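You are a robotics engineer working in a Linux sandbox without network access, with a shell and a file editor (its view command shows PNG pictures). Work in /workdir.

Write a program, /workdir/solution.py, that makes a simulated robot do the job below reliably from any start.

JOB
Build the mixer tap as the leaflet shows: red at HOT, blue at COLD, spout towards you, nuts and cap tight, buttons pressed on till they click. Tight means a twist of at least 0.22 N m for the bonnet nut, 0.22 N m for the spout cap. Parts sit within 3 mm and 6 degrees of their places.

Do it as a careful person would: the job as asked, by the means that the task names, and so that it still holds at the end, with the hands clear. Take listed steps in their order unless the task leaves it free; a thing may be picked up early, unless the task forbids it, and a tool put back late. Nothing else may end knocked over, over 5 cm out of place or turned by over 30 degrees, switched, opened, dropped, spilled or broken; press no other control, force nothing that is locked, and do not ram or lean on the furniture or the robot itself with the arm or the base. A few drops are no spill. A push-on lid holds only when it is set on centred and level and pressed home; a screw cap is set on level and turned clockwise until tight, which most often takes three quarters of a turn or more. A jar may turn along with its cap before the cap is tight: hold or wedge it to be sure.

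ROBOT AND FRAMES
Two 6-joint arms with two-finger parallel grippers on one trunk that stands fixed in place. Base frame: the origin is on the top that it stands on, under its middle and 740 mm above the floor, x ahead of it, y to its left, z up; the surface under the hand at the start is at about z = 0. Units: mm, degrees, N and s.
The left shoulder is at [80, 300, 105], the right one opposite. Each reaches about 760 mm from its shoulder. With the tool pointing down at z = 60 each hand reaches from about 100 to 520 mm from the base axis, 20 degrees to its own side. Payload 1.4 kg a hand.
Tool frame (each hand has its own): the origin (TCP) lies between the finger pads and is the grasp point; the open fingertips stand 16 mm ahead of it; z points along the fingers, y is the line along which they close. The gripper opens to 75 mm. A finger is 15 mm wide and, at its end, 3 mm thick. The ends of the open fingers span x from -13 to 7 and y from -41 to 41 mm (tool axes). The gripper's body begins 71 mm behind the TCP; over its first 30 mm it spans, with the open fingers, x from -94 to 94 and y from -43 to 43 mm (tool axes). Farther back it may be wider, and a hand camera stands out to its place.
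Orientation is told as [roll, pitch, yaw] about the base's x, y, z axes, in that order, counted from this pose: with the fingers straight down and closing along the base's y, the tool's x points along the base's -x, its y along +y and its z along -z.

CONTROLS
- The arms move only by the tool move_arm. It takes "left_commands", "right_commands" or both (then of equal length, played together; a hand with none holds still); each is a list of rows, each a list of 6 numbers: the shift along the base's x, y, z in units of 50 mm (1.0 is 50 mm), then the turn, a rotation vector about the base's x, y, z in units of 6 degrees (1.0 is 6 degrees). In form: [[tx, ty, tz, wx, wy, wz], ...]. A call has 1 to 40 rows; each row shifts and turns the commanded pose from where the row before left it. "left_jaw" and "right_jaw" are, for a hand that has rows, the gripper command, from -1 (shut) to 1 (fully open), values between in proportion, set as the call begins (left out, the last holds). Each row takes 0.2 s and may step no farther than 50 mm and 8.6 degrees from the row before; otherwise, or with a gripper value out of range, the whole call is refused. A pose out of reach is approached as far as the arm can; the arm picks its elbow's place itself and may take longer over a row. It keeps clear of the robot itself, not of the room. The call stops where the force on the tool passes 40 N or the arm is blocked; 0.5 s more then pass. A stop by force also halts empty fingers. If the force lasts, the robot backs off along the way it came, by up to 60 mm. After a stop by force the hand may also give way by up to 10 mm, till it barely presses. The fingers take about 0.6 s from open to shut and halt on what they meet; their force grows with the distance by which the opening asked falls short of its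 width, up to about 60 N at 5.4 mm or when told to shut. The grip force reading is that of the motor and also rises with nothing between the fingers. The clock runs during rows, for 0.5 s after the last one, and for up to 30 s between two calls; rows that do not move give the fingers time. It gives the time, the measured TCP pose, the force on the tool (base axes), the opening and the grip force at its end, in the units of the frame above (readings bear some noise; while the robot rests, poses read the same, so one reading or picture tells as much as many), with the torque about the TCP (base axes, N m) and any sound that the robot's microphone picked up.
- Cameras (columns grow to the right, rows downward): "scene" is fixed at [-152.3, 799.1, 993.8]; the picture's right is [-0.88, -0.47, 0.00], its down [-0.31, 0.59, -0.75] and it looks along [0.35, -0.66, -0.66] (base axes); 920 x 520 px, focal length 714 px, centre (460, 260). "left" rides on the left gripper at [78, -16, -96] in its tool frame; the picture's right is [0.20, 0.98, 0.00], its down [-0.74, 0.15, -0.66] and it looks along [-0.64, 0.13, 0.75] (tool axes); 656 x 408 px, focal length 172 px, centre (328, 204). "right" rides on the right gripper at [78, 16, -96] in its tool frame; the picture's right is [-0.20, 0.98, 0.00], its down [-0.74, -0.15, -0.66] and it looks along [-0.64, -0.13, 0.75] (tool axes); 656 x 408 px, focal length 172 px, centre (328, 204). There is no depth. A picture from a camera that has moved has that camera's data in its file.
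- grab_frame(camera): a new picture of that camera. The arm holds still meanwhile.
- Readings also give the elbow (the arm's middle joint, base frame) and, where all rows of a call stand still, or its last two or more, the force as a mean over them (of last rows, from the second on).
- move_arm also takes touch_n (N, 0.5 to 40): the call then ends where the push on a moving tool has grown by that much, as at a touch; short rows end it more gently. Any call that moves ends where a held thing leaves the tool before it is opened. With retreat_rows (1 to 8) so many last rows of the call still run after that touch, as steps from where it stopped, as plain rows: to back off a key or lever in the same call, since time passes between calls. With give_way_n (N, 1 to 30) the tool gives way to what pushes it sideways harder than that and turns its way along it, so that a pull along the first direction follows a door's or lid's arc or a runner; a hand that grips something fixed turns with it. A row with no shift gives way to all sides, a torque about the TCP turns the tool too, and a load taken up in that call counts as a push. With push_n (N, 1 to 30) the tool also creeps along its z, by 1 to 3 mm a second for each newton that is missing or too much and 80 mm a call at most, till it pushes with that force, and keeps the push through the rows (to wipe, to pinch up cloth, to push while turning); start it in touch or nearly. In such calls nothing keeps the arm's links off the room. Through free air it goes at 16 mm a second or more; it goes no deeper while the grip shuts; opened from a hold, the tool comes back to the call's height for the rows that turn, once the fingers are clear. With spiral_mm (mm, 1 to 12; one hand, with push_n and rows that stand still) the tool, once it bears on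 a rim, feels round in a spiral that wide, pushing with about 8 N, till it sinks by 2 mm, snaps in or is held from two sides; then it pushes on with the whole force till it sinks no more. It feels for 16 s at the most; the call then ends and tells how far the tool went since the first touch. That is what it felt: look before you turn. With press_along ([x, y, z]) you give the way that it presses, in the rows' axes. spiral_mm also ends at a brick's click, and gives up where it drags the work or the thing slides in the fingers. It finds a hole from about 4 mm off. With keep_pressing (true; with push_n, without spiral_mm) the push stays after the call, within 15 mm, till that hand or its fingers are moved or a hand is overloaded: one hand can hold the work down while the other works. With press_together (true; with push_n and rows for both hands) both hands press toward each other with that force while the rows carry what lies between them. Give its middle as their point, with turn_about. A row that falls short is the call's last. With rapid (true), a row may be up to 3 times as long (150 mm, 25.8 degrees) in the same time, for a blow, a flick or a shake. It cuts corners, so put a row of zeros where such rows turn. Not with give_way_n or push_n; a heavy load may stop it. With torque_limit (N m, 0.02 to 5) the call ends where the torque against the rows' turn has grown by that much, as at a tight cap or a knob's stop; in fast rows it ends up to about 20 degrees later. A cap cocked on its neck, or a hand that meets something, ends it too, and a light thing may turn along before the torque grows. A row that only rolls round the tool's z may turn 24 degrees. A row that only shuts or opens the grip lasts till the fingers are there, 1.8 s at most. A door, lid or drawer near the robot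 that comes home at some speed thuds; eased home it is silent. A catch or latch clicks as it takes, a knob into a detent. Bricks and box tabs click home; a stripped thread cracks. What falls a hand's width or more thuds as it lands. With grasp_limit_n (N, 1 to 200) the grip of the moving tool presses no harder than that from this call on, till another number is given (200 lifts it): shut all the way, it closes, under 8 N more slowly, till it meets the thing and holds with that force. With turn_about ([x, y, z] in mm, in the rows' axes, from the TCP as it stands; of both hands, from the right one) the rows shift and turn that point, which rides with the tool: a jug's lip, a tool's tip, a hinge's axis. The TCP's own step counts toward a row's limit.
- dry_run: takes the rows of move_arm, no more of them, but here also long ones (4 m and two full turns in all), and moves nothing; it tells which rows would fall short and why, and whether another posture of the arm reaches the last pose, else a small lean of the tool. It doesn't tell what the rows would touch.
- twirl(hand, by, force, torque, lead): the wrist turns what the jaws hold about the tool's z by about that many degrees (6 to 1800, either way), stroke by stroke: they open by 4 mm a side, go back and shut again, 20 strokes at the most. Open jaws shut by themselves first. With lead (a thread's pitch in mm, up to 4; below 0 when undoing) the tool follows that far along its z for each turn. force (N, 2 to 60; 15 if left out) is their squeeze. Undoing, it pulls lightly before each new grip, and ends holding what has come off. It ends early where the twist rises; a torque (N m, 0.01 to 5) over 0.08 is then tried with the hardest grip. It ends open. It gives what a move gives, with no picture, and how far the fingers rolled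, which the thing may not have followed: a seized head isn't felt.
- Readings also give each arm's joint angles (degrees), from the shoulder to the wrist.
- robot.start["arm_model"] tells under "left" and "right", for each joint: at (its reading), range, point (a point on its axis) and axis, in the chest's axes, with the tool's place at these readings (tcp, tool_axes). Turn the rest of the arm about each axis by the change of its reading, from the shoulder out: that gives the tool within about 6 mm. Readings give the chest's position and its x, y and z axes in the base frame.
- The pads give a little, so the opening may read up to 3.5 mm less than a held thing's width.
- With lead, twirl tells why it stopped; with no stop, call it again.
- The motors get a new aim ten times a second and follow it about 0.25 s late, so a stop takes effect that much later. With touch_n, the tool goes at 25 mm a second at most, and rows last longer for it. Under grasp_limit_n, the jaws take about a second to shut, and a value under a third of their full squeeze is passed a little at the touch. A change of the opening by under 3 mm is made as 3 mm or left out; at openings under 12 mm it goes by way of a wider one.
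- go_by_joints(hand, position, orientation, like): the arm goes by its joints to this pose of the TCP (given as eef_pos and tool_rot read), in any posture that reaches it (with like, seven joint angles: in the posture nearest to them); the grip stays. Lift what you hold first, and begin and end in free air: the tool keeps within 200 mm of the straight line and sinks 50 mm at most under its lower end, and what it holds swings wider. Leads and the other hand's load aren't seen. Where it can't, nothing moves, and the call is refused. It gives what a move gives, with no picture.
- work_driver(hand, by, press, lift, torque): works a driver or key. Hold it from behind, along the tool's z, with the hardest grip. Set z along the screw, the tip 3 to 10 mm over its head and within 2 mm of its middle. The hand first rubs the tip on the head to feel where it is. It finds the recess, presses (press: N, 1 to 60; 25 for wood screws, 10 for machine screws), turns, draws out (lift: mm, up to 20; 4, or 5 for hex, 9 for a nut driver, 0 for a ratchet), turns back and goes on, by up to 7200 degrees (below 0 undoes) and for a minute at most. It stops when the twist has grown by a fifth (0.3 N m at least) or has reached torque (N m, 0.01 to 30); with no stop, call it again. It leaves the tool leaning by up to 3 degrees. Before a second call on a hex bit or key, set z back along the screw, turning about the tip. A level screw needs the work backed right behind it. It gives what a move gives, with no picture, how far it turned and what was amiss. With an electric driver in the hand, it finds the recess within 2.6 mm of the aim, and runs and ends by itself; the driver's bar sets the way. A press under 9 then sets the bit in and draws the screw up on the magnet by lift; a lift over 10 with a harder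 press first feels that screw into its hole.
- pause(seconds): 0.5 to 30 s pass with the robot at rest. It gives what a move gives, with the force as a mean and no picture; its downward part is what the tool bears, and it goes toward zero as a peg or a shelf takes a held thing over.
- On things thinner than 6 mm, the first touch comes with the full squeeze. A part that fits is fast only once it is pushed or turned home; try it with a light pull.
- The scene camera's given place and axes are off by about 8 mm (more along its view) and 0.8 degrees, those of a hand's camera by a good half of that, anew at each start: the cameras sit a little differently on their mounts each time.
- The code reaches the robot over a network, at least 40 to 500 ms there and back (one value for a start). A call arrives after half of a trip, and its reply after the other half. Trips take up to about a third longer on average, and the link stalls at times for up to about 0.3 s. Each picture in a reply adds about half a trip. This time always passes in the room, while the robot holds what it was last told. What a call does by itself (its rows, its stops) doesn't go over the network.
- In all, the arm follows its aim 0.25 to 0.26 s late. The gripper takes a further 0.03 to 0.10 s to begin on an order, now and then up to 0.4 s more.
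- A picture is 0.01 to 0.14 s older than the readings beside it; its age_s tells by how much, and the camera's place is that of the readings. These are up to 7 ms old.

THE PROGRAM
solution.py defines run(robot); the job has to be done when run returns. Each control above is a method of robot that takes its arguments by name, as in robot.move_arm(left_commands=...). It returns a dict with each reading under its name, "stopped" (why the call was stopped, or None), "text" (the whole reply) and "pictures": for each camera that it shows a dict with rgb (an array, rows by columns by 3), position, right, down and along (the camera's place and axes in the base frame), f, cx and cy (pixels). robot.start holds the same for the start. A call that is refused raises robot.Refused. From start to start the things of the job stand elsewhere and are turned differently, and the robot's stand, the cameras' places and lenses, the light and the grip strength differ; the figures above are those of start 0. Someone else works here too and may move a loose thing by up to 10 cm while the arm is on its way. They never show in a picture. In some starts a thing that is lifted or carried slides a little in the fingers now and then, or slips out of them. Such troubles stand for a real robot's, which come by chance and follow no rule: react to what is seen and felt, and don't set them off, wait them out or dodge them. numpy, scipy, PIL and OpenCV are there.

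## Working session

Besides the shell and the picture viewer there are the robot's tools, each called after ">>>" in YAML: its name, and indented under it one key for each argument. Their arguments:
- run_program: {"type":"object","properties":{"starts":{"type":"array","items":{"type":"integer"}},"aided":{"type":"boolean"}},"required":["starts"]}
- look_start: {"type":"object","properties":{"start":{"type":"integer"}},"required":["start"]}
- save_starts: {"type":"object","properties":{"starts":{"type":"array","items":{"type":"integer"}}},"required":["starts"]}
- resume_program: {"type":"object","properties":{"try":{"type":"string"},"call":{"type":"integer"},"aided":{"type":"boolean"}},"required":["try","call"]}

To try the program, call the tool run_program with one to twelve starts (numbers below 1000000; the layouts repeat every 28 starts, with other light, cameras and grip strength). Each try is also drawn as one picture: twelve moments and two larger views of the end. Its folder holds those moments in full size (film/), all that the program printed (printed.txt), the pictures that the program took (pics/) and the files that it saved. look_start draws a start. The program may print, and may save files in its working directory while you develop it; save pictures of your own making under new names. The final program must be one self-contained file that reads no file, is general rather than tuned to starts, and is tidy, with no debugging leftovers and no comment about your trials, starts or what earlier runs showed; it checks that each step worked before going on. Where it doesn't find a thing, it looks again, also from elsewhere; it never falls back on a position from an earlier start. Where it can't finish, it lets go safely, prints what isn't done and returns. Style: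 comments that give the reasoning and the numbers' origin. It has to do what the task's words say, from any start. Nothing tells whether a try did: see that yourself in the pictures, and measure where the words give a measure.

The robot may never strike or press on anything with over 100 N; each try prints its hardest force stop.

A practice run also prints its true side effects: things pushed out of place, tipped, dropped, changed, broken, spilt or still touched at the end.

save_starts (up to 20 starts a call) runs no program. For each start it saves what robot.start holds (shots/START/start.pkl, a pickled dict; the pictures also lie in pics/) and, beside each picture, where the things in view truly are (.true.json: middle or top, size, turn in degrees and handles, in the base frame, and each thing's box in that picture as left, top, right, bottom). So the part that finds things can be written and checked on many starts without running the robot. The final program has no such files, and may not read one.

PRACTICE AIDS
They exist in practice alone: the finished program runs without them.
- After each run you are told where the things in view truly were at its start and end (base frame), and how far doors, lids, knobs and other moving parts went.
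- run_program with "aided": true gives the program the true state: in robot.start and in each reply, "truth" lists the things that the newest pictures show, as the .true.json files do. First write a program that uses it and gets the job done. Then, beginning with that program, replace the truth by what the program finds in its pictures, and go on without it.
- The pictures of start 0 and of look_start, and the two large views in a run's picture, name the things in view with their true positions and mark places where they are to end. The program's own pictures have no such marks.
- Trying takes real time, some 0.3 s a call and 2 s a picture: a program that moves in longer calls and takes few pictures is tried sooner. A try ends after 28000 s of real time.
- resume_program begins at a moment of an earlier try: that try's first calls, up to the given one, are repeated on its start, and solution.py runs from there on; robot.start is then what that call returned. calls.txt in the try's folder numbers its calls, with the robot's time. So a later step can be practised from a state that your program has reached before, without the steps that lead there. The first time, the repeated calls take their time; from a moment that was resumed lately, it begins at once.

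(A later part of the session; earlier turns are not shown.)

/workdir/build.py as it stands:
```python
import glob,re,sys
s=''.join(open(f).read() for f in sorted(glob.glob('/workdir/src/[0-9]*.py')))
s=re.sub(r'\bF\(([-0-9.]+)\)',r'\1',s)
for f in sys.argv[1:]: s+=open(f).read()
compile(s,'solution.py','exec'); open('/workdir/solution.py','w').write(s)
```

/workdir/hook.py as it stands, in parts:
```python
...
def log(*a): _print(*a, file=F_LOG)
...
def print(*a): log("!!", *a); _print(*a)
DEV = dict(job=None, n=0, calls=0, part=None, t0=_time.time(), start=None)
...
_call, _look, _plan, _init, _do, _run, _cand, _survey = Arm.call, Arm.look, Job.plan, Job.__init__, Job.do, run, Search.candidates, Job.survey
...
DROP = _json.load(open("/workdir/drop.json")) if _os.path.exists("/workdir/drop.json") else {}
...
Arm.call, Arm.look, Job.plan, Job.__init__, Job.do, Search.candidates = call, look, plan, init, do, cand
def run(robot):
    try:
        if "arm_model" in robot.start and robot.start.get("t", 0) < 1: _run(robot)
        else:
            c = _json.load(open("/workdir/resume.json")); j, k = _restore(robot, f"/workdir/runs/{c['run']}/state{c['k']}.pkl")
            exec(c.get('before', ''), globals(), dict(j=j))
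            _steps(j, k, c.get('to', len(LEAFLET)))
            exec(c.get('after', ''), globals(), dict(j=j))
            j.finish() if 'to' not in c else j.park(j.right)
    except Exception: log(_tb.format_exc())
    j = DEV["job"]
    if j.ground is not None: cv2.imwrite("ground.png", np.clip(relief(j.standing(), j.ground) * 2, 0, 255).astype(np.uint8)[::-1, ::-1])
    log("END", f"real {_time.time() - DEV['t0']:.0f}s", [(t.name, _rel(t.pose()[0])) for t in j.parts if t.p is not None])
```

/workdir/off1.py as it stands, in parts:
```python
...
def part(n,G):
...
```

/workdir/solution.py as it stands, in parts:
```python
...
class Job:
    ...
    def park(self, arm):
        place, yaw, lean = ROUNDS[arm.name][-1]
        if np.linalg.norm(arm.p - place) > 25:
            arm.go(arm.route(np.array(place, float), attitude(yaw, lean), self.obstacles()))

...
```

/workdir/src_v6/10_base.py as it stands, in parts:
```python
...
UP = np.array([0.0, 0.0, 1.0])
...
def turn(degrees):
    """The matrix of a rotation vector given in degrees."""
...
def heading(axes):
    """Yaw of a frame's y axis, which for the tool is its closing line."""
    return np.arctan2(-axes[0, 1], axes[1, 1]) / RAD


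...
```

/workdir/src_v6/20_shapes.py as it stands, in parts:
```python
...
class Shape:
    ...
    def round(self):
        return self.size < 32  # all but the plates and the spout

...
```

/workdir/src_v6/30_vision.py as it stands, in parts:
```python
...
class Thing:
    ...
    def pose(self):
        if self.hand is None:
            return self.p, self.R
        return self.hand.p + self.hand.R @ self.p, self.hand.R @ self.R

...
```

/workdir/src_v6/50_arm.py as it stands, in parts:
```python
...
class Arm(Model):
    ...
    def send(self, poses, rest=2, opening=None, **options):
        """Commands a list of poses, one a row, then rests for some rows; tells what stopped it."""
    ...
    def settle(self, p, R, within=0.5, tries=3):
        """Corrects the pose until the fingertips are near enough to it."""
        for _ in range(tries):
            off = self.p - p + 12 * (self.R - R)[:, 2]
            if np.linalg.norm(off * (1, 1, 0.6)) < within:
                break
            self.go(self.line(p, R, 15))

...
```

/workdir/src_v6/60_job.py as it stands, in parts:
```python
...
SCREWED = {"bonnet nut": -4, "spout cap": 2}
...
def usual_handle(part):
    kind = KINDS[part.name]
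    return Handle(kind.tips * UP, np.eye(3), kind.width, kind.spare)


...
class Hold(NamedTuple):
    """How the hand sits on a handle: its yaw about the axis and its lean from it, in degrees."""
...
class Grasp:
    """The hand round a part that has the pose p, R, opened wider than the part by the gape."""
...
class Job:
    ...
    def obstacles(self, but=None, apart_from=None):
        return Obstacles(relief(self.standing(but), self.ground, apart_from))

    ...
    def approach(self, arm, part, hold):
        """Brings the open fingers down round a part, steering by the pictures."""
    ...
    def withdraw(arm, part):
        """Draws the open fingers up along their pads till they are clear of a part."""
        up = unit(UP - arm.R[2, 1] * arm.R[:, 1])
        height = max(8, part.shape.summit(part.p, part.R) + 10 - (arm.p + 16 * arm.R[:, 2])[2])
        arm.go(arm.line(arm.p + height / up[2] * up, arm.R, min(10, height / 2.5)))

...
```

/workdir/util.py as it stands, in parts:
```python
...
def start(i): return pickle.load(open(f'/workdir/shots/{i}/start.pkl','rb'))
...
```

>>> run_program:
  starts: [140,141,142,144,145,148,150,155,156,157,166]

```text
start 140: the program ran to its end; ended at 1717 s after 854 calls; force stops 0; side effects: none; picture: runs/022_start140/film.png
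truly, at the start (base frame, mm): base plate middle [346.0, 127.0, 17.0], turned 0.0 degrees; deck cover middle [319.0, 34.0, 8.0], turned -2.0 degrees; valve seat middle [247.0, -67.0, 5.0], turned -112.0 degrees; hot cartridge middle [177.0, 208.0, 39.0], turned -77.0 degrees; bell cover middle [436.0, -212.0, 17.0], turned -94.0 degrees; tap knob middle [406.0, 213.0, 12.0], turned -86.0 degrees; bearing ring middle [179.0, -267.0, 4.0], turned -93.0 degrees; valve seat middle [207.0, -111.0, 5.0], turned -82.0 degrees; cold cartridge middle [275.0, 231.0, 39.0], turned -77.0 degrees; bell cover middle [428.0, -311.0, 17.0], turned -74.0 degrees; tap knob middle [492.0, 201.0, 12.0], turned -78.0 degrees; bearing ring middle [243.0, -336.0, 4.0], turned -85.0 degrees; diverter middle [226.0, 219.0, 21.0], turned -77.0 degrees; spout middle [482.0, -395.0, 40.0], turned -89.0 degrees; bonnet nut middle [426.0, -40.0, 7.0], turned -89.0 degrees; hot button middle [175.0, -201.0, 6.0], turned -121.0 degrees
truly, at the end (base frame, mm): base plate middle [322.0, -190.0, 33.0], turned 90.0 degrees; deck cover middle [323.0, -191.0, 43.0], turned 90.0 degrees; bell cover middle [322.0, -90.0, 68.0], turned -114.0 degrees; tap knob middle [323.0, -90.0, 96.0], turned 171.0 degrees; bearing ring middle [323.0, -190.0, 55.0], turned -63.0 degrees; bell cover middle [323.0, -291.0, 68.0], turned -134.0 degrees; tap knob middle [323.0, -290.0, 96.0], turned -167.0 degrees; bearing ring middle [323.0, -191.0, 95.0], turned -5.0 degrees; diverter middle [323.0, -190.0, 95.0], turned 156.0 degrees; spout middle [251.0, -188.0, 91.0], turned -92.0 degrees; hot button middle [323.0, -90.0, 114.0], turned -95.0 degrees; cold button middle [323.0, -290.0, 114.0], turned -174.0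 degrees; spout cap middle [323.0, -190.0, 110.0], turned -45.0 degrees; buffer middle [278.0, 310.0, 21.0], turned 0.0 degrees; fridge door middle [328.0, 560.0, 46.0], turned -90.0 degrees; drilled block middle [229.0, 219.0, 8.0], turned -76.0 degrees
The tap is built.

start 141: the program ran to its end; ended at 1943 s after 870 calls; force stops 0; side effects: none; picture: runs/022_start141/film.png
truly, at the start (base frame, mm): base plate middle [318.0, 114.0, 17.0], turned 0.0 degrees; deck cover middle [315.0, 19.0, 8.0], turned 8.0 degrees; valve seat middle [172.0, -108.0, 5.0], turned -110.0 degrees; bell cover middle [426.0, -231.0, 17.0], turned -81.0 degrees; tap knob middle [393.0, 181.0, 12.0], turned -92.0 degrees; bearing ring middle [157.0, -196.0, 4.0], turned -58.0 degrees; valve seat middle [233.0, -123.0, 5.0], turned -88.0 degrees; cold cartridge middle [309.0, 214.0, 39.0], turned -99.0 degrees; bell cover middle [420.0, -318.0, 17.0], turned -82.0 degrees; tap knob middle [525.0, 136.0, 12.0], turned -109.0 degrees; bearing ring middle [179.0, -360.0, 4.0], turned -92.0 degrees; diverter middle [260.0, 222.0, 21.0], turned -99.0 degrees; spout middle [423.0, -414.0, 40.0], turned -80.0 degrees; bonnet nut middle [447.0, -79.0, 7.0], turned -121.0 degrees; hot button middle [238.0, -170.0, 6.0], turned -89.0 degrees; bonnet nut middle [414.0, -154.0, 7.0], turned -65.0 degrees
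truly, at the end (base frame, mm): base plate middle [323.0, -189.0, 33.0], turned 90.0 degrees; deck cover middle [323.0, -191.0, 43.0], turned 90.0 degrees; bell cover middle [322.0, -91.0, 68.0], turned -52.0 degrees; tap knob middle [323.0, -90.0, 96.0], turned 158.0 degrees; bearing ring middle [323.0, -190.0, 55.0], turned -59.0 degrees; bell cover middle [322.0, -290.0, 68.0], turned -93.0 degrees; tap knob middle [323.0, -290.0, 96.0], turned 141.0 degrees; bearing ring middle [324.0, -190.0, 95.0], turned -22.0 degrees; diverter middle [323.0, -190.0, 95.0], turned 157.0 degrees; spout middle [251.0, -192.0, 91.0], turned -89.0 degrees; hot button middle [323.0, -90.0, 114.0], turned -145.0 degrees; cold button middle [323.0, -290.0, 114.0], turned 175.0 degrees; spout cap middle [323.0, -190.0, 110.0], turned -124.0 degrees; buffer middle [278.0, 310.0, 21.0], turned 0.0 degrees; fridge door middle [328.0, 560.0, 46.0], turned -90.0 degrees; drilled block middle [262.0, 222.0, 8.0], turned -98.0 degrees
Trouble: the valve seat is not where it was.
The tap is built.

start 142: the program ran to its end; ended at 1608 s after 894 calls; force stops 0; side effects: none; picture: runs/022_start142/film.png
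truly, at the start (base frame, mm): base plate middle [328.0, 101.0, 17.0], turned 0.0 degrees; deck cover middle [275.0, 8.0, 8.0], turned 4.0 degrees; valve seat middle [169.0, -107.0, 5.0], turned -104.0 degrees; hot cartridge middle [204.0, 185.0, 39.0], turned -84.0 degrees; bell cover middle [421.0, -242.0, 17.0], turned -91.0 degrees; tap knob middle [400.0, 207.0, 12.0], turned -99.0 degrees; bearing ring middle [167.0, -215.0, 4.0], turned -52.0 degrees; valve seat middle [223.0, -77.0, 5.0], turned -106.0 degrees; cold cartridge middle [303.0, 197.0, 39.0], turned -84.0 degrees; bell cover middle [460.0, -317.0, 17.0], turned -74.0 degrees; tap knob middle [523.0, 192.0, 12.0], turned -84.0 degrees; bearing ring middle [173.0, -290.0, 4.0], turned -62.0 degrees; diverter middle [254.0, 191.0, 21.0], turned -84.0 degrees; spout middle [411.0, -399.0, 40.0], turned -98.0 degrees; bonnet nut middle [449.0, -75.0, 7.0], turned -69.0 degrees; hot button middle [247.0, -264.0, 6.0], turned -84.0 degrees
truly, at the end (base frame, mm): base plate middle [323.0, -189.0, 33.0], turned 90.0 degrees; deck cover middle [322.0, -190.0, 43.0], turned 90.0 degrees; bell cover middle [322.0, -90.0, 68.0], turned -63.0 degrees; tap knob middle [323.0, -90.0, 96.0], turned -155.0 degrees; bearing ring middle [323.0, -190.0, 55.0], turned -50.0 degrees; bell cover middle [322.0, -289.0, 68.0], turned -70.0 degrees; tap knob middle [323.0, -290.0, 96.0], turned 24.0 degrees; bearing ring middle [324.0, -190.0, 95.0], turned -27.0 degrees; diverter middle [323.0, -190.0, 95.0], turned 178.0 degrees; spout middle [251.0, -188.0, 91.0], turned -92.0 degrees; hot button middle [323.0, -90.0, 114.0], turned -134.0 degrees; cold button middle [323.0, -290.0, 114.0], turned 135.0 degrees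; spout cap middle [323.0, -190.0, 110.0], turned -92.0 degrees; buffer middle [278.0, 310.0, 21.0], turned 0.0 degrees; fridge door middle [328.0, 560.0, 46.0], turned -90.0 degrees; wooden stand middle [413.0, -400.0, 17.0], turned -98.0 degrees
Trouble: the valve seat is not where it was.
The tap is built.

start 144: the program ran to its end; ended at 2116 s after 897 calls; force stops 0; side effects: none; picture: runs/022_start144/film.png
truly, at the start (base frame, mm): base plate middle [328.0, 118.0, 17.0], turned 4.0 degrees; deck cover middle [311.0, 33.0, 8.0], turned 1.0 degrees; valve seat middle [160.0, -112.0, 5.0], turned -71.0 degrees; hot cartridge middle [229.0, 225.0, 39.0], turned -100.0 degrees; bell cover middle [415.0, -225.0, 17.0], turned -91.0 degrees; tap knob middle [390.0, 227.0, 12.0], turned -85.0 degrees; bearing ring middle [193.0, -267.0, 4.0], turned -62.0 degrees; valve seat middle [232.0, -55.0, 5.0], turned -115.0 degrees; cold cartridge middle [328.0, 208.0, 39.0], turned -100.0 degrees; bell cover middle [423.0, -330.0, 17.0], turned -69.0 degrees; tap knob middle [575.0, 160.0, 12.0], turned -80.0 degrees; bearing ring middle [244.0, -356.0, 4.0], turned -76.0 degrees; diverter middle [279.0, 216.0, 21.0], turned -100.0 degrees; spout middle [380.0, -438.0, 40.0], turned -89.0 degrees; bonnet nut middle [413.0, -71.0, 7.0], turned -91.0 degrees; hot button middle [185.0, -161.0, 6.0], turned -108.0 degrees
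truly, at the end (base frame, mm): base plate middle [323.0, -190.0, 33.0], turned 90.0 degrees; deck cover middle [323.0, -191.0, 43.0], turned 90.0 degrees; bell cover middle [323.0, -90.0, 68.0], turned -26.0 degrees; tap knob middle [323.0, -90.0, 96.0], turned 128.0 degrees; bearing ring middle [323.0, -190.0, 55.0], turned -104.0 degrees; bell cover middle [323.0, -290.0, 68.0], turned -79.0 degrees; tap knob middle [323.0, -290.0, 96.0], turned 165.0 degrees; bearing ring middle [324.0, -191.0, 95.0], turned 29.0 degrees; diverter middle [323.0, -190.0, 95.0], turned 149.0 degrees; spout middle [251.0, -188.0, 91.0], turned -92.0 degrees; hot button middle [323.0, -90.0, 114.0], turned -132.0 degrees; cold button middle [324.0, -290.0, 114.0], turned 153.0 degrees; spout cap middle [323.0, -190.0, 110.0], turned -82.0 degrees; buffer middle [278.0, 310.0, 21.0], turned 0.0 degrees; fridge door middle [328.0, 560.0, 46.0], turned -90.0 degrees; wooden stand middle [384.0, -439.0, 17.0], turned -89.0 degrees
Trouble: the tap knob slipped out of the fingers.
Trouble: the tap knob is not where it should be.
The tap is built.

start 145: the program ran to its end; ended at 1848 s after 849 calls; force stops 0; side effects: none; picture: runs/022_start145/film.png
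truly, at the start (base frame, mm): base plate middle [312.0, 97.0, 17.0], turned 3.0 degrees; deck cover middle [306.0, 13.0, 8.0], turned 2.0 degrees; valve seat middle [167.0, -64.0, 5.0], turned -88.0 degrees; hot cartridge middle [174.0, 200.0, 39.0], turned -95.0 degrees; bell cover middle [438.0, -237.0, 17.0], turned -92.0 degrees; tap knob middle [384.0, 188.0, 12.0], turned -77.0 degrees; bearing ring middle [160.0, -243.0, 4.0], turned -110.0 degrees; valve seat middle [222.0, -52.0, 5.0], turned -97.0 degrees; cold cartridge middle [273.0, 192.0, 39.0], turned -95.0 degrees; bell cover middle [409.0, -308.0, 17.0], turned -88.0 degrees; tap knob middle [471.0, 185.0, 12.0], turned -56.0 degrees; bearing ring middle [246.0, -360.0, 4.0], turned -56.0 degrees; diverter middle [223.0, 196.0, 21.0], turned -95.0 degrees; spout middle [408.0, -410.0, 40.0], turned -90.0 degrees; bonnet nut middle [433.0, -82.0, 7.0], turned -87.0 degrees; hot button middle [238.0, -270.0, 6.0], turned -121.0 degrees
truly, at the end (base frame, mm): base plate middle [323.0, -190.0, 33.0], turned 90.0 degrees; deck cover middle [323.0, -191.0, 43.0], turned 90.0 degrees; bell cover middle [322.0, -90.0, 68.0], turned -58.0 degrees; tap knob middle [323.0, -90.0, 96.0], turned -172.0 degrees; bearing ring middle [323.0, -190.0, 55.0], turned -89.0 degrees; bell cover middle [323.0, -290.0, 68.0], turned -63.0 degrees; tap knob middle [323.0, -290.0, 96.0], turned 125.0 degrees; bearing ring middle [324.0, -190.0, 95.0], turned 39.0 degrees; diverter middle [323.0, -190.0, 95.0], turned 167.0 degrees; spout middle [251.0, -189.0, 91.0], turned -91.0 degrees; hot button middle [323.0, -90.0, 114.0], turned -140.0 degrees; cold button middle [323.0, -290.0, 114.0], turned -143.0 degrees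; spout cap middle [323.0, -190.0, 110.0], turned -85.0 degrees; buffer middle [278.0, 310.0, 21.0], turned 0.0 degrees; fridge door middle [328.0, 560.0, 46.0], turned -90.0 degrees; wooden stand middle [411.0, -411.0, 17.0], turned -91.0 degrees
The tap is built.

start 148: the program ran to its end; ended at 1601 s after 889 calls; force stops 0; side effects: none; picture: runs/022_start148/film.png
truly, at the start (base frame, mm): base plate middle [325.0, 117.0, 17.0], turned -1.0 degrees; deck cover middle [305.0, 19.0, 8.0], turned -7.0 degrees; valve seat middle [147.0, -73.0, 5.0], turned -100.0 degrees; hot cartridge middle [173.0, 199.0, 39.0], turned -82.0 degrees; bell cover middle [424.0, -235.0, 17.0], turned -95.0 degrees; tap knob middle [377.0, 217.0, 12.0], turned -94.0 degrees; bearing ring middle [165.0, -192.0, 4.0], turned -78.0 degrees; valve seat middle [218.0, -86.0, 5.0], turned -70.0 degrees; cold cartridge middle [272.0, 212.0, 39.0], turned -82.0 degrees; bell cover middle [415.0, -312.0, 17.0], turned -82.0 degrees; tap knob middle [462.0, 211.0, 12.0], turned -94.0 degrees; bearing ring middle [257.0, -380.0, 4.0], turned -92.0 degrees; diverter middle [222.0, 205.0, 21.0], turned -82.0 degrees; spout middle [446.0, -382.0, 40.0], turned -89.0 degrees; bonnet nut middle [437.0, -83.0, 7.0], turned -92.0 degrees; hot button middle [220.0, -255.0, 6.0], turned -71.0 degrees
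truly, at the end (base frame, mm): base plate middle [323.0, -190.0, 33.0], turned 90.0 degrees; deck cover middle [323.0, -189.0, 43.0], turned 90.0 degrees; bell cover middle [322.0, -90.0, 68.0], turned -95.0 degrees; tap knob middle [323.0, -90.0, 96.0], turned 151.0 degrees; bearing ring middle [323.0, -190.0, 55.0], turned -76.0 degrees; bell cover middle [322.0, -290.0, 68.0], turned -117.0 degrees; tap knob middle [323.0, -290.0, 96.0], turned 90.0 degrees; bearing ring middle [324.0, -191.0, 95.0], turned -63.0 degrees; diverter middle [323.0, -190.0, 95.0], turned -179.0 degrees; spout middle [251.0, -189.0, 91.0], turned -91.0 degrees; hot button middle [323.0, -90.0, 114.0], turned -105.0 degrees; cold button middle [323.0, -290.0, 114.0], turned 172.0 degrees; spout cap middle [323.0, -190.0, 110.0], turned -53.0 degrees; buffer middle [278.0, 310.0, 21.0], turned 0.0 degrees; fridge door middle [328.0, 560.0, 46.0], turned -90.0 degrees; drilled block middle [226.0, 205.0, 8.0], turned -82.0 degrees
The tap is built.

start 150: the program ran to its end; ended at 1626 s after 850 calls; force stops 0; side effects: none; picture: runs/022_start150/film.png
truly, at the start (base frame, mm): base plate middle [347.0, 117.0, 17.0], turned 1.0 degrees; deck cover middle [263.0, 27.0, 8.0], turned -1.0 degrees; valve seat middle [130.0, -118.0, 5.0], turned -118.0 degrees; hot cartridge middle [214.0, 240.0, 39.0], turned -118.0 degrees; bell cover middle [440.0, -231.0, 17.0], turned -89.0 degrees; tap knob middle [380.0, 211.0, 12.0], turned -110.0 degrees; bearing ring middle [167.0, -227.0, 4.0], turned -91.0 degrees; valve seat middle [185.0, -132.0, 5.0], turned -63.0 degrees; cold cartridge middle [303.0, 194.0, 39.0], turned -118.0 degrees; bell cover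 middle [433.0, -307.0, 17.0], turned -89.0 degrees; tap knob middle [548.0, 161.0, 12.0], turned -124.0 degrees; bearing ring middle [240.0, -393.0, 4.0], turned -94.0 degrees; diverter middle [259.0, 217.0, 21.0], turned -118.0 degrees; spout middle [396.0, -429.0, 40.0], turned -84.0 degrees; bonnet nut middle [424.0, -77.0, 7.0], turned -63.0 degrees; hot button middle [231.0, -132.0, 6.0], turned -69.0 degrees
truly, at the end (base frame, mm): base plate middle [323.0, -189.0, 33.0], turned 90.0 degrees; deck cover middle [323.0, -190.0, 43.0], turned 90.0 degrees; bell cover middle [323.0, -91.0, 68.0], turned -149.0 degrees; tap knob middle [324.0, -90.0, 96.0], turned 137.0 degrees; bearing ring middle [323.0, -190.0, 55.0], turned -72.0 degrees; bell cover middle [322.0, -290.0, 68.0], turned -24.0 degrees; tap knob middle [324.0, -290.0, 96.0], turned 120.0 degrees; bearing ring middle [324.0, -191.0, 95.0], turned -60.0 degrees; diverter middle [323.0, -190.0, 95.0], turned 141.0 degrees; spout middle [251.0, -189.0, 91.0], turned -91.0 degrees; hot button middle [323.0, -90.0, 114.0], turned -119.0 degrees; cold button middle [323.0, -290.0, 114.0], turned -170.0 degrees; spout cap middle [323.0, -190.0, 110.0], turned -47.0 degrees; buffer middle [278.0, 310.0, 21.0], turned 0.0 degrees; fridge door middle [328.0, 560.0, 46.0], turned -90.0 degrees; wooden stand middle [396.0, -429.0, 17.0], turned -84.0 degrees
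The tap is built.

start 155: the program ran to its end; ended at 1638 s after 885 calls; force stops 0; side effects: none; picture: runs/022_start155/film.png
truly, at the start (base frame, mm): base plate middle [318.0, 124.0, 17.0], turned 2.0 degrees; deck cover middle [333.0, 17.0, 8.0], turned 7.0 degrees; valve seat middle [177.0, -120.0, 5.0], turned -62.0 degrees; hot cartridge middle [162.0, 239.0, 39.0], turned -97.0 degrees; bell cover middle [415.0, -240.0, 17.0], turned -96.0 degrees; tap knob middle [346.0, 213.0, 12.0], turned -60.0 degrees; bearing ring middle [175.0, -208.0, 4.0], turned -75.0 degrees; valve seat middle [218.0, -79.0, 5.0], turned -95.0 degrees; bell cover middle [455.0, -315.0, 17.0], turned -91.0 degrees; tap knob middle [529.0, 151.0, 12.0], turned -94.0 degrees; bearing ring middle [209.0, -297.0, 4.0], turned -58.0 degrees; diverter middle [212.0, 233.0, 21.0], turned -97.0 degrees; spout middle [449.0, -407.0, 40.0], turned -76.0 degrees; bonnet nut middle [413.0, -72.0, 7.0], turned -104.0 degrees; hot button middle [234.0, -154.0, 6.0], turned -78.0 degrees; bonnet nut middle [418.0, -138.0, 7.0], turned -60.0 degrees
truly, at the end (base frame, mm): base plate middle [323.0, -190.0, 33.0], turned 90.0 degrees; deck cover middle [323.0, -191.0, 43.0], turned 90.0 degrees; bell cover middle [323.0, -91.0, 68.0], turned -31.0 degrees; tap knob middle [323.0, -290.0, 96.0], turned 149.0 degrees; bearing ring middle [322.0, -190.0, 55.0], turned -65.0 degrees; bell cover middle [322.0, -290.0, 68.0], turned -102.0 degrees; tap knob middle [323.0, -90.0, 96.0], turned -103.0 degrees; bearing ring middle [324.0, -191.0, 95.0], turned 2.0 degrees; diverter middle [323.0, -190.0, 95.0], turned 161.0 degrees; spout middle [251.0,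 -188.0, 91.0], turned -92.0 degrees; hot button middle [323.0, -90.0, 114.0], turned -128.0 degrees; cold button middle [323.0, -290.0, 114.0], turned -176.0 degrees; spout cap middle [323.0, -190.0, 110.0], turned -95.0 degrees; buffer middle [278.0, 310.0, 21.0], turned 0.0 degrees; fridge door middle [328.0, 560.0, 46.0], turned -90.0 degrees; oil tin middle [398.0, 308.0, 11.0], turned -90.0 degrees
The tap is built.

start 156: the program ran to its end; ended at 1991 s after 882 calls; force stops 0; side effects: none; picture: runs/022_start156/film.png
truly, at the start (base frame, mm): base plate middle [309.0, 109.0, 17.0], turned 1.0 degrees; deck cover middle [268.0, 19.0, 8.0], turned 0.0 degrees; valve seat middle [152.0, -96.0, 5.0], turned -123.0 degrees; hot cartridge middle [209.0, 186.0, 39.0], turned -82.0 degrees; bell cover middle [419.0, -220.0, 17.0], turned -103.0 degrees; tap knob middle [383.0, 192.0, 12.0], turned -102.0 degrees; bearing ring middle [209.0, -268.0, 4.0], turned -127.0 degrees; valve seat middle [197.0, -73.0, 5.0], turned -84.0 degrees; cold cartridge middle [308.0, 200.0, 39.0], turned -82.0 degrees; bell cover middle [411.0, -296.0, 17.0], turned -95.0 degrees; tap knob middle [543.0, 157.0, 12.0], turned -109.0 degrees; diverter middle [258.0, 193.0, 21.0], turned -82.0 degrees; spout middle [373.0, -405.0, 40.0], turned -101.0 degrees; bonnet nut middle [463.0, -34.0, 7.0], turned -88.0 degrees; hot button middle [210.0, -118.0, 6.0], turned -98.0 degrees; bonnet nut middle [459.0, -115.0, 7.0], turned -89.0 degrees
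truly, at the end (base frame, mm): base plate middle [323.0, -190.0, 33.0], turned 90.0 degrees; deck cover middle [322.0, -190.0, 43.0], turned 90.0 degrees; bell cover middle [322.0, -90.0, 67.0], turned -89.0 degrees; tap knob middle [323.0, -90.0, 96.0], turned 138.0 degrees; bearing ring middle [323.0, -190.0, 55.0], turned -173.0 degrees; bell cover middle [322.0, -290.0, 67.0], turned -131.0 degrees; tap knob middle [323.0, -290.0, 96.0], turned 133.0 degrees; bearing ring middle [324.0, -191.0, 95.0], turned -28.0 degrees; diverter middle [323.0, -190.0, 95.0], turned 176.0 degrees; spout middle [251.0, -188.0, 91.0], turned -92.0 degrees; hot button middle [323.0, -90.0, 114.0], turned -123.0 degrees; cold button middle [323.0, -290.0, 114.0], turned -115.0 degrees; spout cap middle [323.0, -190.0, 110.0], turned -105.0 degrees; buffer middle [278.0, 310.0, 21.0], turned 0.0 degrees; wooden stand middle [375.0, -406.0, 17.0], turned -101.0 degrees; fridge door middle [328.0, 560.0, 46.0], turned -90.0 degrees
Trouble: the tap knob is not where it was.
Trouble: the spout is not where it was.
The tap is built.

start 157: the program ran to its end; ended at 1850 s after 913 calls; force stops 0; side effects: none; picture: runs/022_start157/film.png
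truly, at the start (base frame, mm): base plate middle [343.0, 113.0, 17.0], turned 0.0 degrees; deck cover middle [306.0, 36.0, 8.0], turned 1.0 degrees; valve seat middle [155.0, -153.0, 5.0], turned -88.0 degrees; hot cartridge middle [236.0, 181.0, 39.0], turned -80.0 degrees; bell cover middle [450.0, -234.0, 17.0], turned -81.0 degrees; tap knob middle [402.0, 212.0, 12.0], turned -86.0 degrees; bearing ring middle [171.0, -206.0, 4.0], turned -108.0 degrees; valve seat middle [248.0, -104.0, 5.0], turned -75.0 degrees; cold cartridge middle [334.0, 198.0, 39.0], turned -80.0 degrees; bell cover middle [438.0, -310.0, 17.0], turned -90.0 degrees; tap knob middle [533.0, 173.0, 12.0], turned -69.0 degrees; bearing ring middle [234.0, -322.0, 4.0], turned -88.0 degrees; diverter middle [285.0, 190.0, 21.0], turned -80.0 degrees; spout middle [394.0, -407.0, 40.0], turned -72.0 degrees; bonnet nut middle [427.0, -69.0, 7.0], turned -99.0 degrees; hot button middle [251.0, -256.0, 6.0], turned -82.0 degrees
truly, at the end (base frame, mm): base plate middle [323.0, -190.0, 33.0], turned 90.0 degrees; deck cover middle [323.0, -190.0, 43.0], turned 90.0 degrees; bell cover middle [322.0, -91.0, 68.0], turned -40.0 degrees; tap knob middle [323.0, -89.0, 96.0], turned 147.0 degrees; bearing ring middle [323.0, -190.0, 55.0], turned -104.0 degrees; bell cover middle [323.0, -289.0, 68.0], turned -90.0 degrees; tap knob middle [323.0, -290.0, 96.0], turned -173.0 degrees; bearing ring middle [324.0, -190.0, 95.0], turned 9.0 degrees; diverter middle [323.0, -190.0, 95.0], turned 175.0 degrees; spout middle [251.0, -188.0, 91.0], turned -92.0 degrees; hot button middle [323.0, -90.0, 114.0], turned -137.0 degrees; cold button middle [323.0, -290.0, 114.0], turned -114.0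 degrees; spout cap middle [323.0, -190.0, 110.0], turned -50.0 degrees; buffer middle [278.0, 310.0, 21.0], turned 0.0 degrees; wooden stand middle [395.0, -407.0, 17.0], turned -72.0 degrees; fridge door middle [328.0, 560.0, 46.0], turned -90.0 degrees
Trouble: the tap knob is not where it was.
The tap is built.

start 166: the program ran to its end; ended at 1705 s after 940 calls; force stops 0; side effects: none; picture: runs/022_start166/film.png
truly, at the start (base frame, mm): base plate middle [343.0, 113.0, 17.0], turned 0.0 degrees; deck cover middle [332.0, 25.0, 8.0], turned 1.0 degrees; valve seat middle [162.0, -48.0, 5.0], turned -78.0 degrees; bell cover middle [443.0, -228.0, 17.0], turned -86.0 degrees; tap knob middle [389.0, 214.0, 12.0], turned -119.0 degrees; bearing ring middle [152.0, -185.0, 4.0], turned -61.0 degrees; valve seat middle [200.0, -120.0, 5.0], turned -63.0 degrees; cold cartridge middle [312.0, 194.0, 39.0], turned -83.0 degrees; bell cover middle [440.0, -327.0, 17.0], turned -84.0 degrees; tap knob middle [602.0, 132.0, 12.0], turned -91.0 degrees; bearing ring middle [230.0, -375.0, 4.0], turned -106.0 degrees; diverter middle [262.0, 188.0, 21.0], turned -83.0 degrees; spout middle [376.0, -433.0, 40.0], turned -90.0 degrees; bonnet nut middle [445.0, -50.0, 7.0], turned -82.0 degrees; hot button middle [227.0, -162.0, 6.0], turned -92.0 degrees; bonnet nut middle [423.0, -126.0, 7.0], turned -67.0 degrees
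truly, at the end (base frame, mm): base plate middle [323.0, -190.0, 33.0], turned 90.0 degrees; deck cover middle [323.0, -191.0, 43.0], turned 90.0 degrees; bell cover middle [323.0, -90.0, 67.0], turned -56.0 degrees; tap knob middle [323.0, -90.0, 96.0], turned 131.0 degrees; bearing ring middle [322.0, -190.0, 55.0], turned -67.0 degrees; bell cover middle [322.0, -290.0, 67.0], turned -89.0 degrees; tap knob middle [323.0, -290.0, 96.0], turned -146.0 degrees; bearing ring middle [324.0, -191.0, 95.0], turned -61.0 degrees; diverter middle [323.0, -190.0, 95.0], turned 178.0 degrees; spout middle [251.0, -189.0, 91.0], turned -91.0 degrees; hot button middle [323.0, -90.0, 114.0], turned -136.0 degrees; cold button middle [323.0, -290.0, 114.0], turned -166.0 degrees; spout cap middle [323.0, -190.0, 110.0], turned -76.0 degrees; buffer middle [278.0, 310.0, 21.0], turned 0.0 degrees; fridge door middle [328.0, 560.0, 46.0], turned -90.0 degrees; wooden stand middle [378.0, -433.0, 17.0], turned -90.0 degrees
Trouble: the bonnet nut is not where it was.
Trouble: the tap knob is not where it was.
The tap is built.
```

```bash
cd /workdir && touch runs/022_start{140,141,142,144,145,148,150,155,156,157,166}/new && cat > chk.py <<'EOF'
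# chk.py batch : per run - clicks, last twirls, cartridge/nut heights, troubles
import glob,re,sys
for d in sorted(glob.glob(f'runs/{sys.argv[1]}_start*')):
    T=open(d+'/log.txt').read(); steps=re.split(r'^== ',T,flags=re.M)[1:]; out=[]
    for s in steps:
        name=s.split(' step')[0]; z=re.findall(r'LOOK .*? at \[(.*?)\]',s); z=float(z[-1].split()[2]) if z else -1
        if 'cartridge' in name: out.append(f'c{z:.1f}')
        if 'nut' in name or 'cap' in name:
            tw=[l for l in s.splitlines() if "'lead'" in l]; out.append(f"{name[:1]}{z:.1f}:{len(tw)}"+('T' if len(tw)>1 and all('torque asked' in l for l in tw[-2:]) else '?'))
        if 'button' in name: out.append('click' if 'snap' in s else 'NOCLICK')
    sounds=set(re.findall(r'heard: ([^\n;]{0,25})',T)); F=[abs(float(x)) for m in re.findall(r' F \[(.*?)\]',T) for x in m.split()]
    print(d[-3:],*out,'spout',re.findall(r'SPOUT (\S+)',T)[-1:],sounds,'Fmax',max(F),'seeks',T.count('SEEK'),'!!',T.count('!!')-1,'stop',len(re.findall('blocked|stopped',T)))
EOF
python3 chk.py 022; grep "torque asked" runs/022_start140/log.txt | tail -2 | cut -c1-520
```

```text
140 c47.2 c47.1 b65.7:12T b65.6:12T click click s98.5:12T spout ['-1.3'] {'snap stopped in row 5 (ri', 'snap stopped in row 6 (ri'} Fmax 20.4 seeks 0 !! 0 stop 23
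141 c47.1 c47.5 b65.5:12T b65.6:12T click click s98.9:12T spout ['1.4'] {'snap stopped in row 3 (ri', 'snap'} Fmax 23.3 seeks 1 !! 1 stop 21
142 c47.2 c46.7 b65.6:13T b65.3:12T click click s98.8:12T spout ['-1.5'] {'snap stopped in row 6 (ri'} Fmax 19.4 seeks 1 !! 1 stop 21
144 c48.2 c47.1 b65.7:12T b65.5:13T click click s98.9:12T spout ['-1.5'] {'snap stopped in row 3 (ri', 'snap stopped in row 6 (ri'} Fmax 19.5 seeks 5 !! 2 stop 23
145 c47.4 c47.2 b65.7:12T b65.4:12T click click s98.8:12T spout ['-1.1'] {'snap', 'snap stopped in row 6 (ri'} Fmax 20.0 seeks 0 !! 0 stop 23
148 c47.1 c47.1 b65.6:12T b65.7:13T click click s98.7:12T spout ['-1.1'] {'snap stopped in row 3 (ri', 'snap stopped in row 6 (ri'} Fmax 20.2 seeks 0 !! 0 stop 24
150 c47.9 c47.5 b65.7:12T b65.5:12T click click s98.9:12T spout ['-1.0'] {'snap stopped in row 3 (ri', 'snap stopped in row 4 (ri'} Fmax 21.3 seeks 0 !! 0 stop 25
155 c48.3 c47.0 b65.7:13T b65.6:12T click click s98.8:12T spout ['-1.5'] {'snap stopped in row 3 (ri', 'snap stopped in row 5 (ri'} Fmax 20.5 seeks 0 !! 0 stop 21
156 c47.5 c47.3 b65.7:12T b65.6:12T click click s98.8:13T spout ['-1.9'] {'snap stopped in row 3 (ri', 'snap stopped in row 4 (ri'} Fmax 20.8 seeks 3 !! 2 stop 21
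157 c48.2 c47.0 b65.8:13T b65.5:13T click click s98.7:12T spout ['-1.5'] {'snap stopped in row 3 (ri', 'snap stopped in row 6 (ri'} Fmax 20.5 seeks 2 !! 1 stop 24
166 c47.9 c46.8 b65.8:12T b65.5:12T click click s98.7:13T spout ['-0.7'] {'snap stopped in row 5 (ri'} Fmax 20.9 seeks 4 !! 2 stop 24
  1689 #843 r tighten/stroke 0 {'hand': 'right', 'by': 110, 'lead': 2, 'force': 25, 'torque': 0.35} tcp [ -0.9   0.5 119.4] yaw 5 F [-0.9 -0.5 -0.9] w 60.7 g 0.1 fingers rolled: 22.0 strokes: 2 stopped: the twist at the wrist rose to the torque asked for
  1708 #848 r tighten/stroke 0 {'hand': 'right', 'by': 110, 'lead': 2, 'force': 25, 'torque': 0.35} tcp [  0.1  -0.7 118.1] yaw 24 F [-1.3 -0.1 -0.7] w 60.0 g 0.1 fingers rolled: 0.0 strokes: 2 stopped: the twist at the wrist rose to the torque asked for
```

View /workdir/runs/022_start144/film.png

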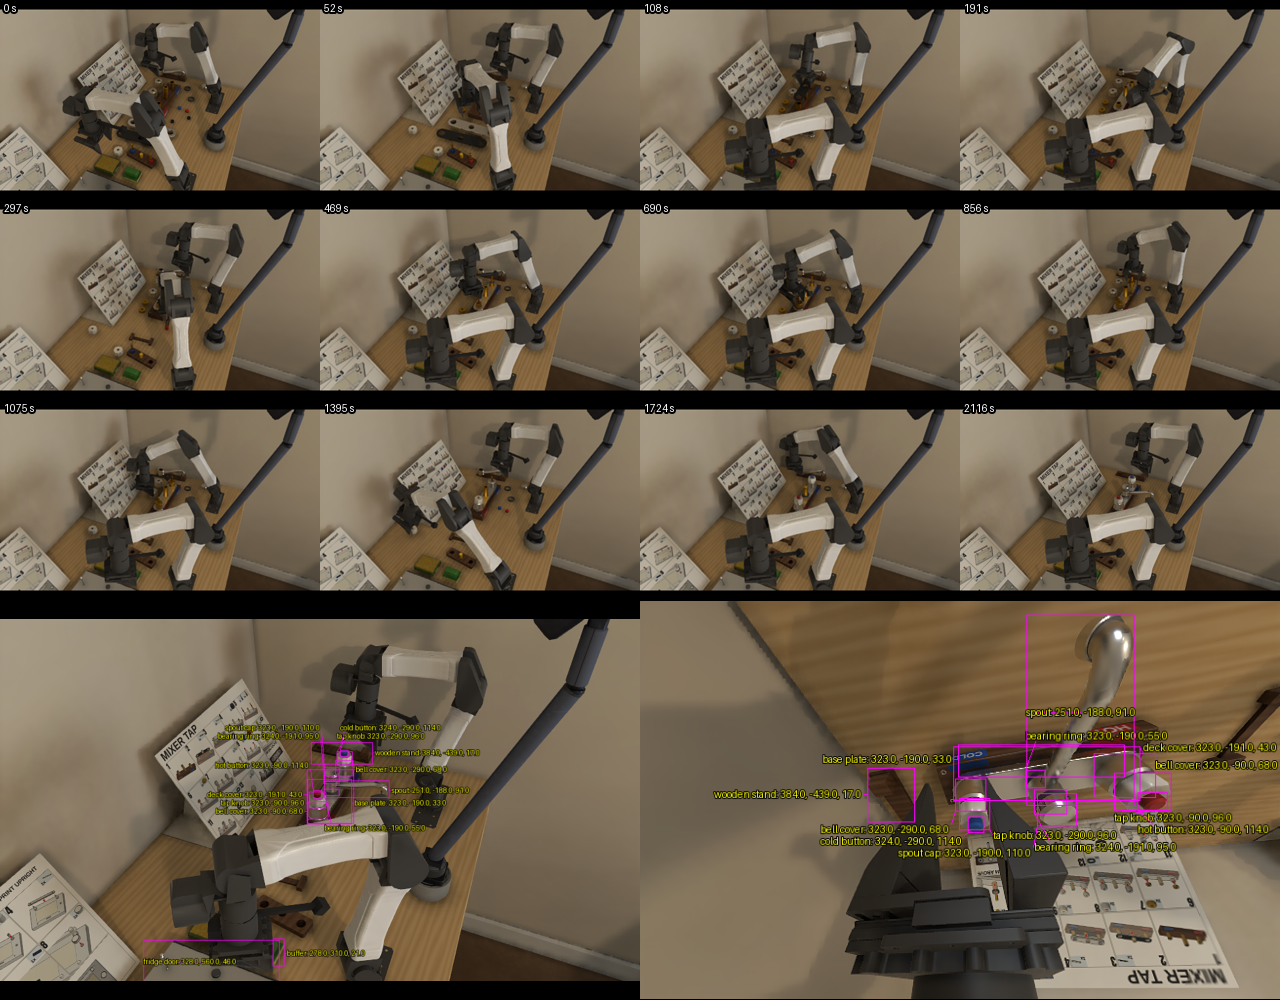

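```bash
cd /workdir && cat > /tmp/exp.py <<'EOF'
def probe(j, part, sign):
    arm = j.right; DEV["part"] = part; part.R = np.eye(3)
    hold = Hold(usual_handle(part), 30, 0)
    j.approach(arm, part, hold)
    g = Grasp(arm, part, part.p, part.R, hold, j.obstacles(part), 20); arm.settle(*g.pose(SCREWED[part.name]), within=0.8)
    for shut in (False, True):
        if shut: arm.send([], rest=6, opening=0, grasp_limit_n=200)
        p, R = arm.order; h0 = heading(arm.R); out = []
        for k in range(1, 13):
            arm.send([(p, turn(-sign * k * 0.75 * UP) @ R)], rest=3)
            out.append((round(heading(arm.R) - h0, 1), arm.reply["right_ft_torque"][2]))
        log("PROBE", part.name, "clockwise" if sign > 0 else "undo", "shut" if shut else "free", out)
        if shut: arm.send([], rest=5, opening=60)
        arm.send([(p, R)], rest=3); arm.send([(p, turn(sign * 3 * UP) @ R)], rest=3); arm.send([(p, R)], rest=3)
    j.withdraw(arm, part)
nuts = [p for p in j.parts if p.name == "bonnet nut"]
probe(j, nuts[0], 1); probe(j, nuts[1], -1)
EOF
python3 - <<'EOF'
import json
code=open('/tmp/exp.py').read()
json.dump(dict(run='022_start140',k=8,to=8,before="globals()['j']=j\nexec(%r,globals())"%code),open('/workdir/resume.json','w'))
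EOF
grep -E "^== " runs/022_start140/log.txt | sed -n '9p;19p'
```

```text
== bell cover 100.0 step 8 call 409 real 938s
== spout cap 0.0 step 18 call 762 real 1480s
```

>>> resume_program:
  try: "022_start140"
  call: 409

```text
start 140: the program ran to its end; ended at 1048 s after 82 calls; force stops 0; side effects: none; picture: runs/023_start140/film.png
truly, at the start (base frame, mm): base plate middle [346.0, 127.0, 17.0], turned 0.0 degrees; deck cover middle [319.0, 34.0, 8.0], turned -2.0 degrees; valve seat middle [247.0, -67.0, 5.0], turned -112.0 degrees; hot cartridge middle [177.0, 208.0, 39.0], turned -77.0 degrees; bell cover middle [436.0, -212.0, 17.0], turned -94.0 degrees; tap knob middle [406.0, 213.0, 12.0], turned -86.0 degrees; bearing ring middle [179.0, -267.0, 4.0], turned -93.0 degrees; valve seat middle [207.0, -111.0, 5.0], turned -82.0 degrees; cold cartridge middle [275.0, 231.0, 39.0], turned -77.0 degrees; bell cover middle [428.0, -311.0, 17.0], turned -74.0 degrees; tap knob middle [492.0, 201.0, 12.0], turned -78.0 degrees; bearing ring middle [243.0, -336.0, 4.0], turned -85.0 degrees; diverter middle [226.0, 219.0, 21.0], turned -77.0 degrees; spout middle [482.0, -395.0, 40.0], turned -89.0 degrees; bonnet nut middle [426.0, -40.0, 7.0], turned -89.0 degrees; hot button middle [175.0, -201.0, 6.0], turned -121.0 degrees
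truly, at the end (base frame, mm): base plate middle [322.0, -190.0, 33.0], turned 90.0 degrees; deck cover middle [323.0, -191.0, 43.0], turned 90.0 degrees; hot cartridge middle [323.0, -90.0, 81.0], turned -97.0 degrees; bell cover middle [436.0, -212.0, 17.0], turned -94.0 degrees; tap knob middle [406.0, 213.0, 12.0], turned -86.0 degrees; bearing ring middle [179.0, -267.0, 4.0], turned -93.0 degrees; cold cartridge middle [323.0, -290.0, 81.0], turned -174.0 degrees; bell cover middle [428.0, -311.0, 17.0], turned -74.0 degrees; tap knob middle [492.0, 201.0, 12.0], turned -78.0 degrees; bearing ring middle [243.0, -336.0, 4.0], turned -85.0 degrees; diverter middle [227.0, 219.0, 21.0], turned -76.0 degrees; spout middle [482.0, -395.0, 40.0], turned -89.0 degrees; bonnet nut middle [323.0, -290.0, 72.0], turned 164.0 degrees; hot button middle [175.0, -201.0, 6.0], turned -121.0 degrees; bonnet nut middle [323.0, -90.0, 72.0], turned -90.0 degrees; cold button middle [251.0, -198.0, 6.0], turned -80.0 degrees
```

```bash
cd /workdir && grep -E "PROBE|heard|Error|!!" runs/023_start140/log.txt | cut -c1-300
```

```text
PROBE bonnet nut clockwise free [(-0.0, 0.0), (-1.0, 0.0), (-1.6, 0.03), (-2.6, -0.01), (-3.0, 0.02), (-4.0, 0.02), (-4.4, -0.02), (-5.3, 0.03), (-6.3, 0.0), (-6.7, 0.0), (-7.6, 0.03), (-8.6, -0.02)]
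PROBE bonnet nut clockwise shut [(-0.0, 0.1), (-0.1, 0.12), (-0.4, 0.33), (-0.9, 0.34), (-1.4, 0.36), (-1.9, 0.42), (-2.5, 0.45), (-3.3, 0.41), (-4.0, 0.49), (-4.5, 0.51), (-5.1, 0.5), (-5.7, 0.57)]
PROBE bonnet nut undo free [(0.5, -0.02), (0.9, -0.03), (1.9, 0.01), (2.7, -0.01), (3.1, -0.01), (4.1, -0.04), (5.0, -0.02), (5.4, 0.0), (6.3, -0.02), (7.3, -0.01), (7.7, -0.01), (8.7, -0.02)]
PROBE bonnet nut undo shut [(0.1, -0.09), (0.3, -0.11), (0.8, -0.25), (1.4, -0.27), (1.9, -0.32), (2.8, -0.33), (3.7, -0.33), (4.3, -0.22), (5.5, -0.29), (6.0, -0.22), (6.8, -0.25), (8.2, -0.15)]
```

```bash
cd /workdir; for r in 141 142 144 156 157 166; do echo "=== $r"; grep -E -B1 "!! Tr" runs/022_start$r/log.txt | grep LOOK | cut -c1-190;  grep -E "!! Tr|SEEK|FALLEN" runs/022_start$r/log.txt | cut -c1-105; done
```

```text
=== 141
  LOOK 37 take/approach valve seat sup 0.0 at [-90.   67.    0.1] tilt [0. 0.] hd 0.2 sw -0.17 {'valve seat': 0.0}
!! Trouble: the valve seat is not where it was.
  SEEK 1 valve seat [ 231.6 -120.1    0.1] 130 [38, 39, 40]
  FALLEN 3 0.72 [209.  -33.2  10. ] axis [0.0, 0.0, -1.0] hd 180 7s
=== 142
  LOOK 37 take/approach valve seat sup 0.02 at [-154.2   82.7    0.1] tilt [0. 0.] hd 0.5 sw -0.17 {'base plate': 0.0, 'valve seat': 0.02}
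!! Trouble: the valve seat is not where it was.
  SEEK 1 valve seat [ 164.6 -107.3    0.1] 130 [38, 39, 40]
  FALLEN 3 0.71 [ 228.4 -118.6    0. ] axis [0.0, 0.0, 1.0] hd 0 6s
=== 144
  LOOK 179 take/approach tap knob sup 0.05 at [-78.3 184.2   0. ] tilt [-0. -0.] hd -0.1 sw 0.25 {'bonnet nut': 0.17, 'tap knob': 0.05}
!! Trouble: the tap knob slipped out of the fingers.
  SEEK 1 tap knob [295.2  80.6  51.3] 130 [162, 163, 164]
  FALLEN 3 0.64 [313.9 159.5  18.1] axis [1.0, -0.05, 0.06] hd -29 3s
  SEEK 2 tap knob [313.9 159.5  18.1] 50 [162, 163, 164, 165, 166, 167]
  FALLEN 6 0.56 [336.3 156.5  20.4] axis [-1.0, 0.07, -0.01] hd -10 4s
  SEEK 3 tap knob [244.2  -8.    0.2] 130 [173, 174, 175]
  FALLEN 3 0.69 [247.3 -10.8   0. ] axis [-0.0, -0.0, 1.0] hd 0 6s
  SEEK 4 tap knob [247.3 -10.8   0. ] 50 [173, 174, 175, 176, 177, 178]
  FALLEN 6 0.72 [247.2 -10.8   0. ] axis [-0.0, -0.0, 1.0] hd 0 4s
!! Trouble: the tap knob is not where it should be.
  SEEK 5 tap knob [247.3 -10.7   0. ] 130 [180, 181, 182]
  FALLEN 3 0.71 [316.6  14.8   0. ] axis [-0.0, -0.0, 1.0] hd 0 6s
=== 156
  LOOK 104 take/approach bonnet nut sup 0.93 at [140.6 156.1   0.2] tilt [0. 0.] hd 0.3 sw -0.25 {'tap knob': 0.13}
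  LOOK 144 take/approach bell cover sup 0.79 at [  88.  -106.3    0.2] tilt [0. 0.] hd 0.0 sw -0.05 {'spout': 0.24}
!! Trouble: the tap knob is not where it was.
  SEEK 1 tap knob [540.3 151.    0.3] 130 [105, 106, 107]
  FALLEN 3 0.64 [539.8 150.7   0. ] axis [-0.0, 0.0, 1.0] hd 0 3s
  SEEK 2 tap knob [539.8 150.7   0. ] 50 [105, 106, 107, 108, 109, 110]
  FALLEN 6 0.62 [540.2 151.    0. ] axis [-0.0, 0.0, 1.0] hd 0 4s
!! Trouble: the spout is not where it was.
  SEEK 3 spout [ 433.7 -424.9    7.8] 130 [145, 146, 147]
  FALLEN 3 0.78 [ 434.  -425.8    7.9] axis [-0.01, 0.01, 1.0] hd -12 20s
=== 157
  LOOK 170 take/approach tap knob sup 0.02 at [-83.6 190.2   0. ] tilt [-0.  0.] hd -94.1 sw -0.10 {'bonnet nut': 0.19, 'tap knob': 0.02}
!! Trouble: the tap knob is not where it was.
  SEEK 1 tap knob [239.7  -0.9   0. ] 130 [171, 172, 173]
  FALLEN 3 0.69 [172.  -28.3   0. ] axis [0.0, 0.0, 1.0] hd 0 6s
  SEEK 2 tap knob [172.  -28.3   0. ] 50 [171, 172, 173, 174, 175, 176]
  FALLEN 6 0.69 [172.  -28.4   0. ] axis [-0.0, -0.0, 1.0] hd 0 4s
=== 166
  LOOK 115 take/approach bonnet nut sup 0.0 at [122.2 139.8   0.3] tilt [0. 0.] hd 0.1 sw -0.38 {'bonnet nut': 0.0}
  LOOK 122 take/approach bonnet nut sup 0.9 at [ 78.1 207.8   0.2] tilt [-0. -0.] hd 0.1 sw -0.37 {'deck cover': 0.39, 'tap knob': 0.02}
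!! Trouble: the bonnet nut is not where it was.
  SEEK 1 bonnet nut [446.8 -47.5   0.3] 130 [116, 117, 118]
  FALLEN 3 0.69 [402.5  19.9   0. ] axis [-0.0, -0.0, 1.0] hd 0 6s
  SEEK 2 bonnet nut [402.5  19.9   0. ] 50 [116, 117, 118, 119, 120, 121]
  FALLEN 6 0.72 [402.3  19.9   0. ] axis [-0.0, 0.0, 1.0] hd 0 4s
!! Trouble: the tap knob is not where it was.
  SEEK 3 tap knob [603.3 135.1   0.2] 130 [123, 124, 125]
  FALLEN 3 0.55 [603.  135.2   0. ] axis [-0.0, -0.0, 1.0] hd 0 3s
  SEEK 4 tap knob [603.  135.2   0. ] 50 [123, 124, 125, 126, 127, 128]
  FALLEN 6 0.59 [602.3 135.8   0. ] axis [-0.0, 0.0, 1.0] hd 0 4s
```

```bash
cd /workdir && python3 - <<'EOF'
s=open('hook.py').read()
s=s.replace('''def run(robot):
    try:
        if "arm_model" in robot.start and robot.start.get("t", 0) < 1: _run(robot)
''','''def _probe(j, part):
    arm = j.right; part.R = np.eye(3); hold = Hold(usual_handle(part), 45, 0); j.approach(arm, part, hold)
    g = Grasp(arm, part, part.p, part.R, hold, j.obstacles(part), 20); arm.settle(*g.pose(SCREWED[part.name]), within=0.8)
    arm.send([], rest=6, opening=0, grasp_limit_n=200); p, R = arm.order; h0 = heading(arm.R); out = []
    for k in range(1, 6):
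        arm.send([(p, turn(-k * 0.75 * UP) @ R)], rest=3); out.append((round(heading(arm.R) - h0, 1), arm.reply["right_ft_torque"][2]))
    log("PROBE", out); arm.send([], rest=5, opening=60); j.withdraw(arm, part); j.park(arm)
def run(robot):
    try:
        if "arm_model" in robot.start and robot.start.get("t", 0) < 1:
            _run(robot)
            if DROP.get("probe") and not DEV["job"].steps: _probe(DEV["job"], DEV["job"].parts[-1])
''')
open('hook.py','w').write(s)
EOF
echo '{"all":0.16,"probe":1}' > drop.json; python3 build.py hook.py; python3 -c "import ast;ast.parse(open('/workdir/solution.py').read())"
```

```text
(no output)
```

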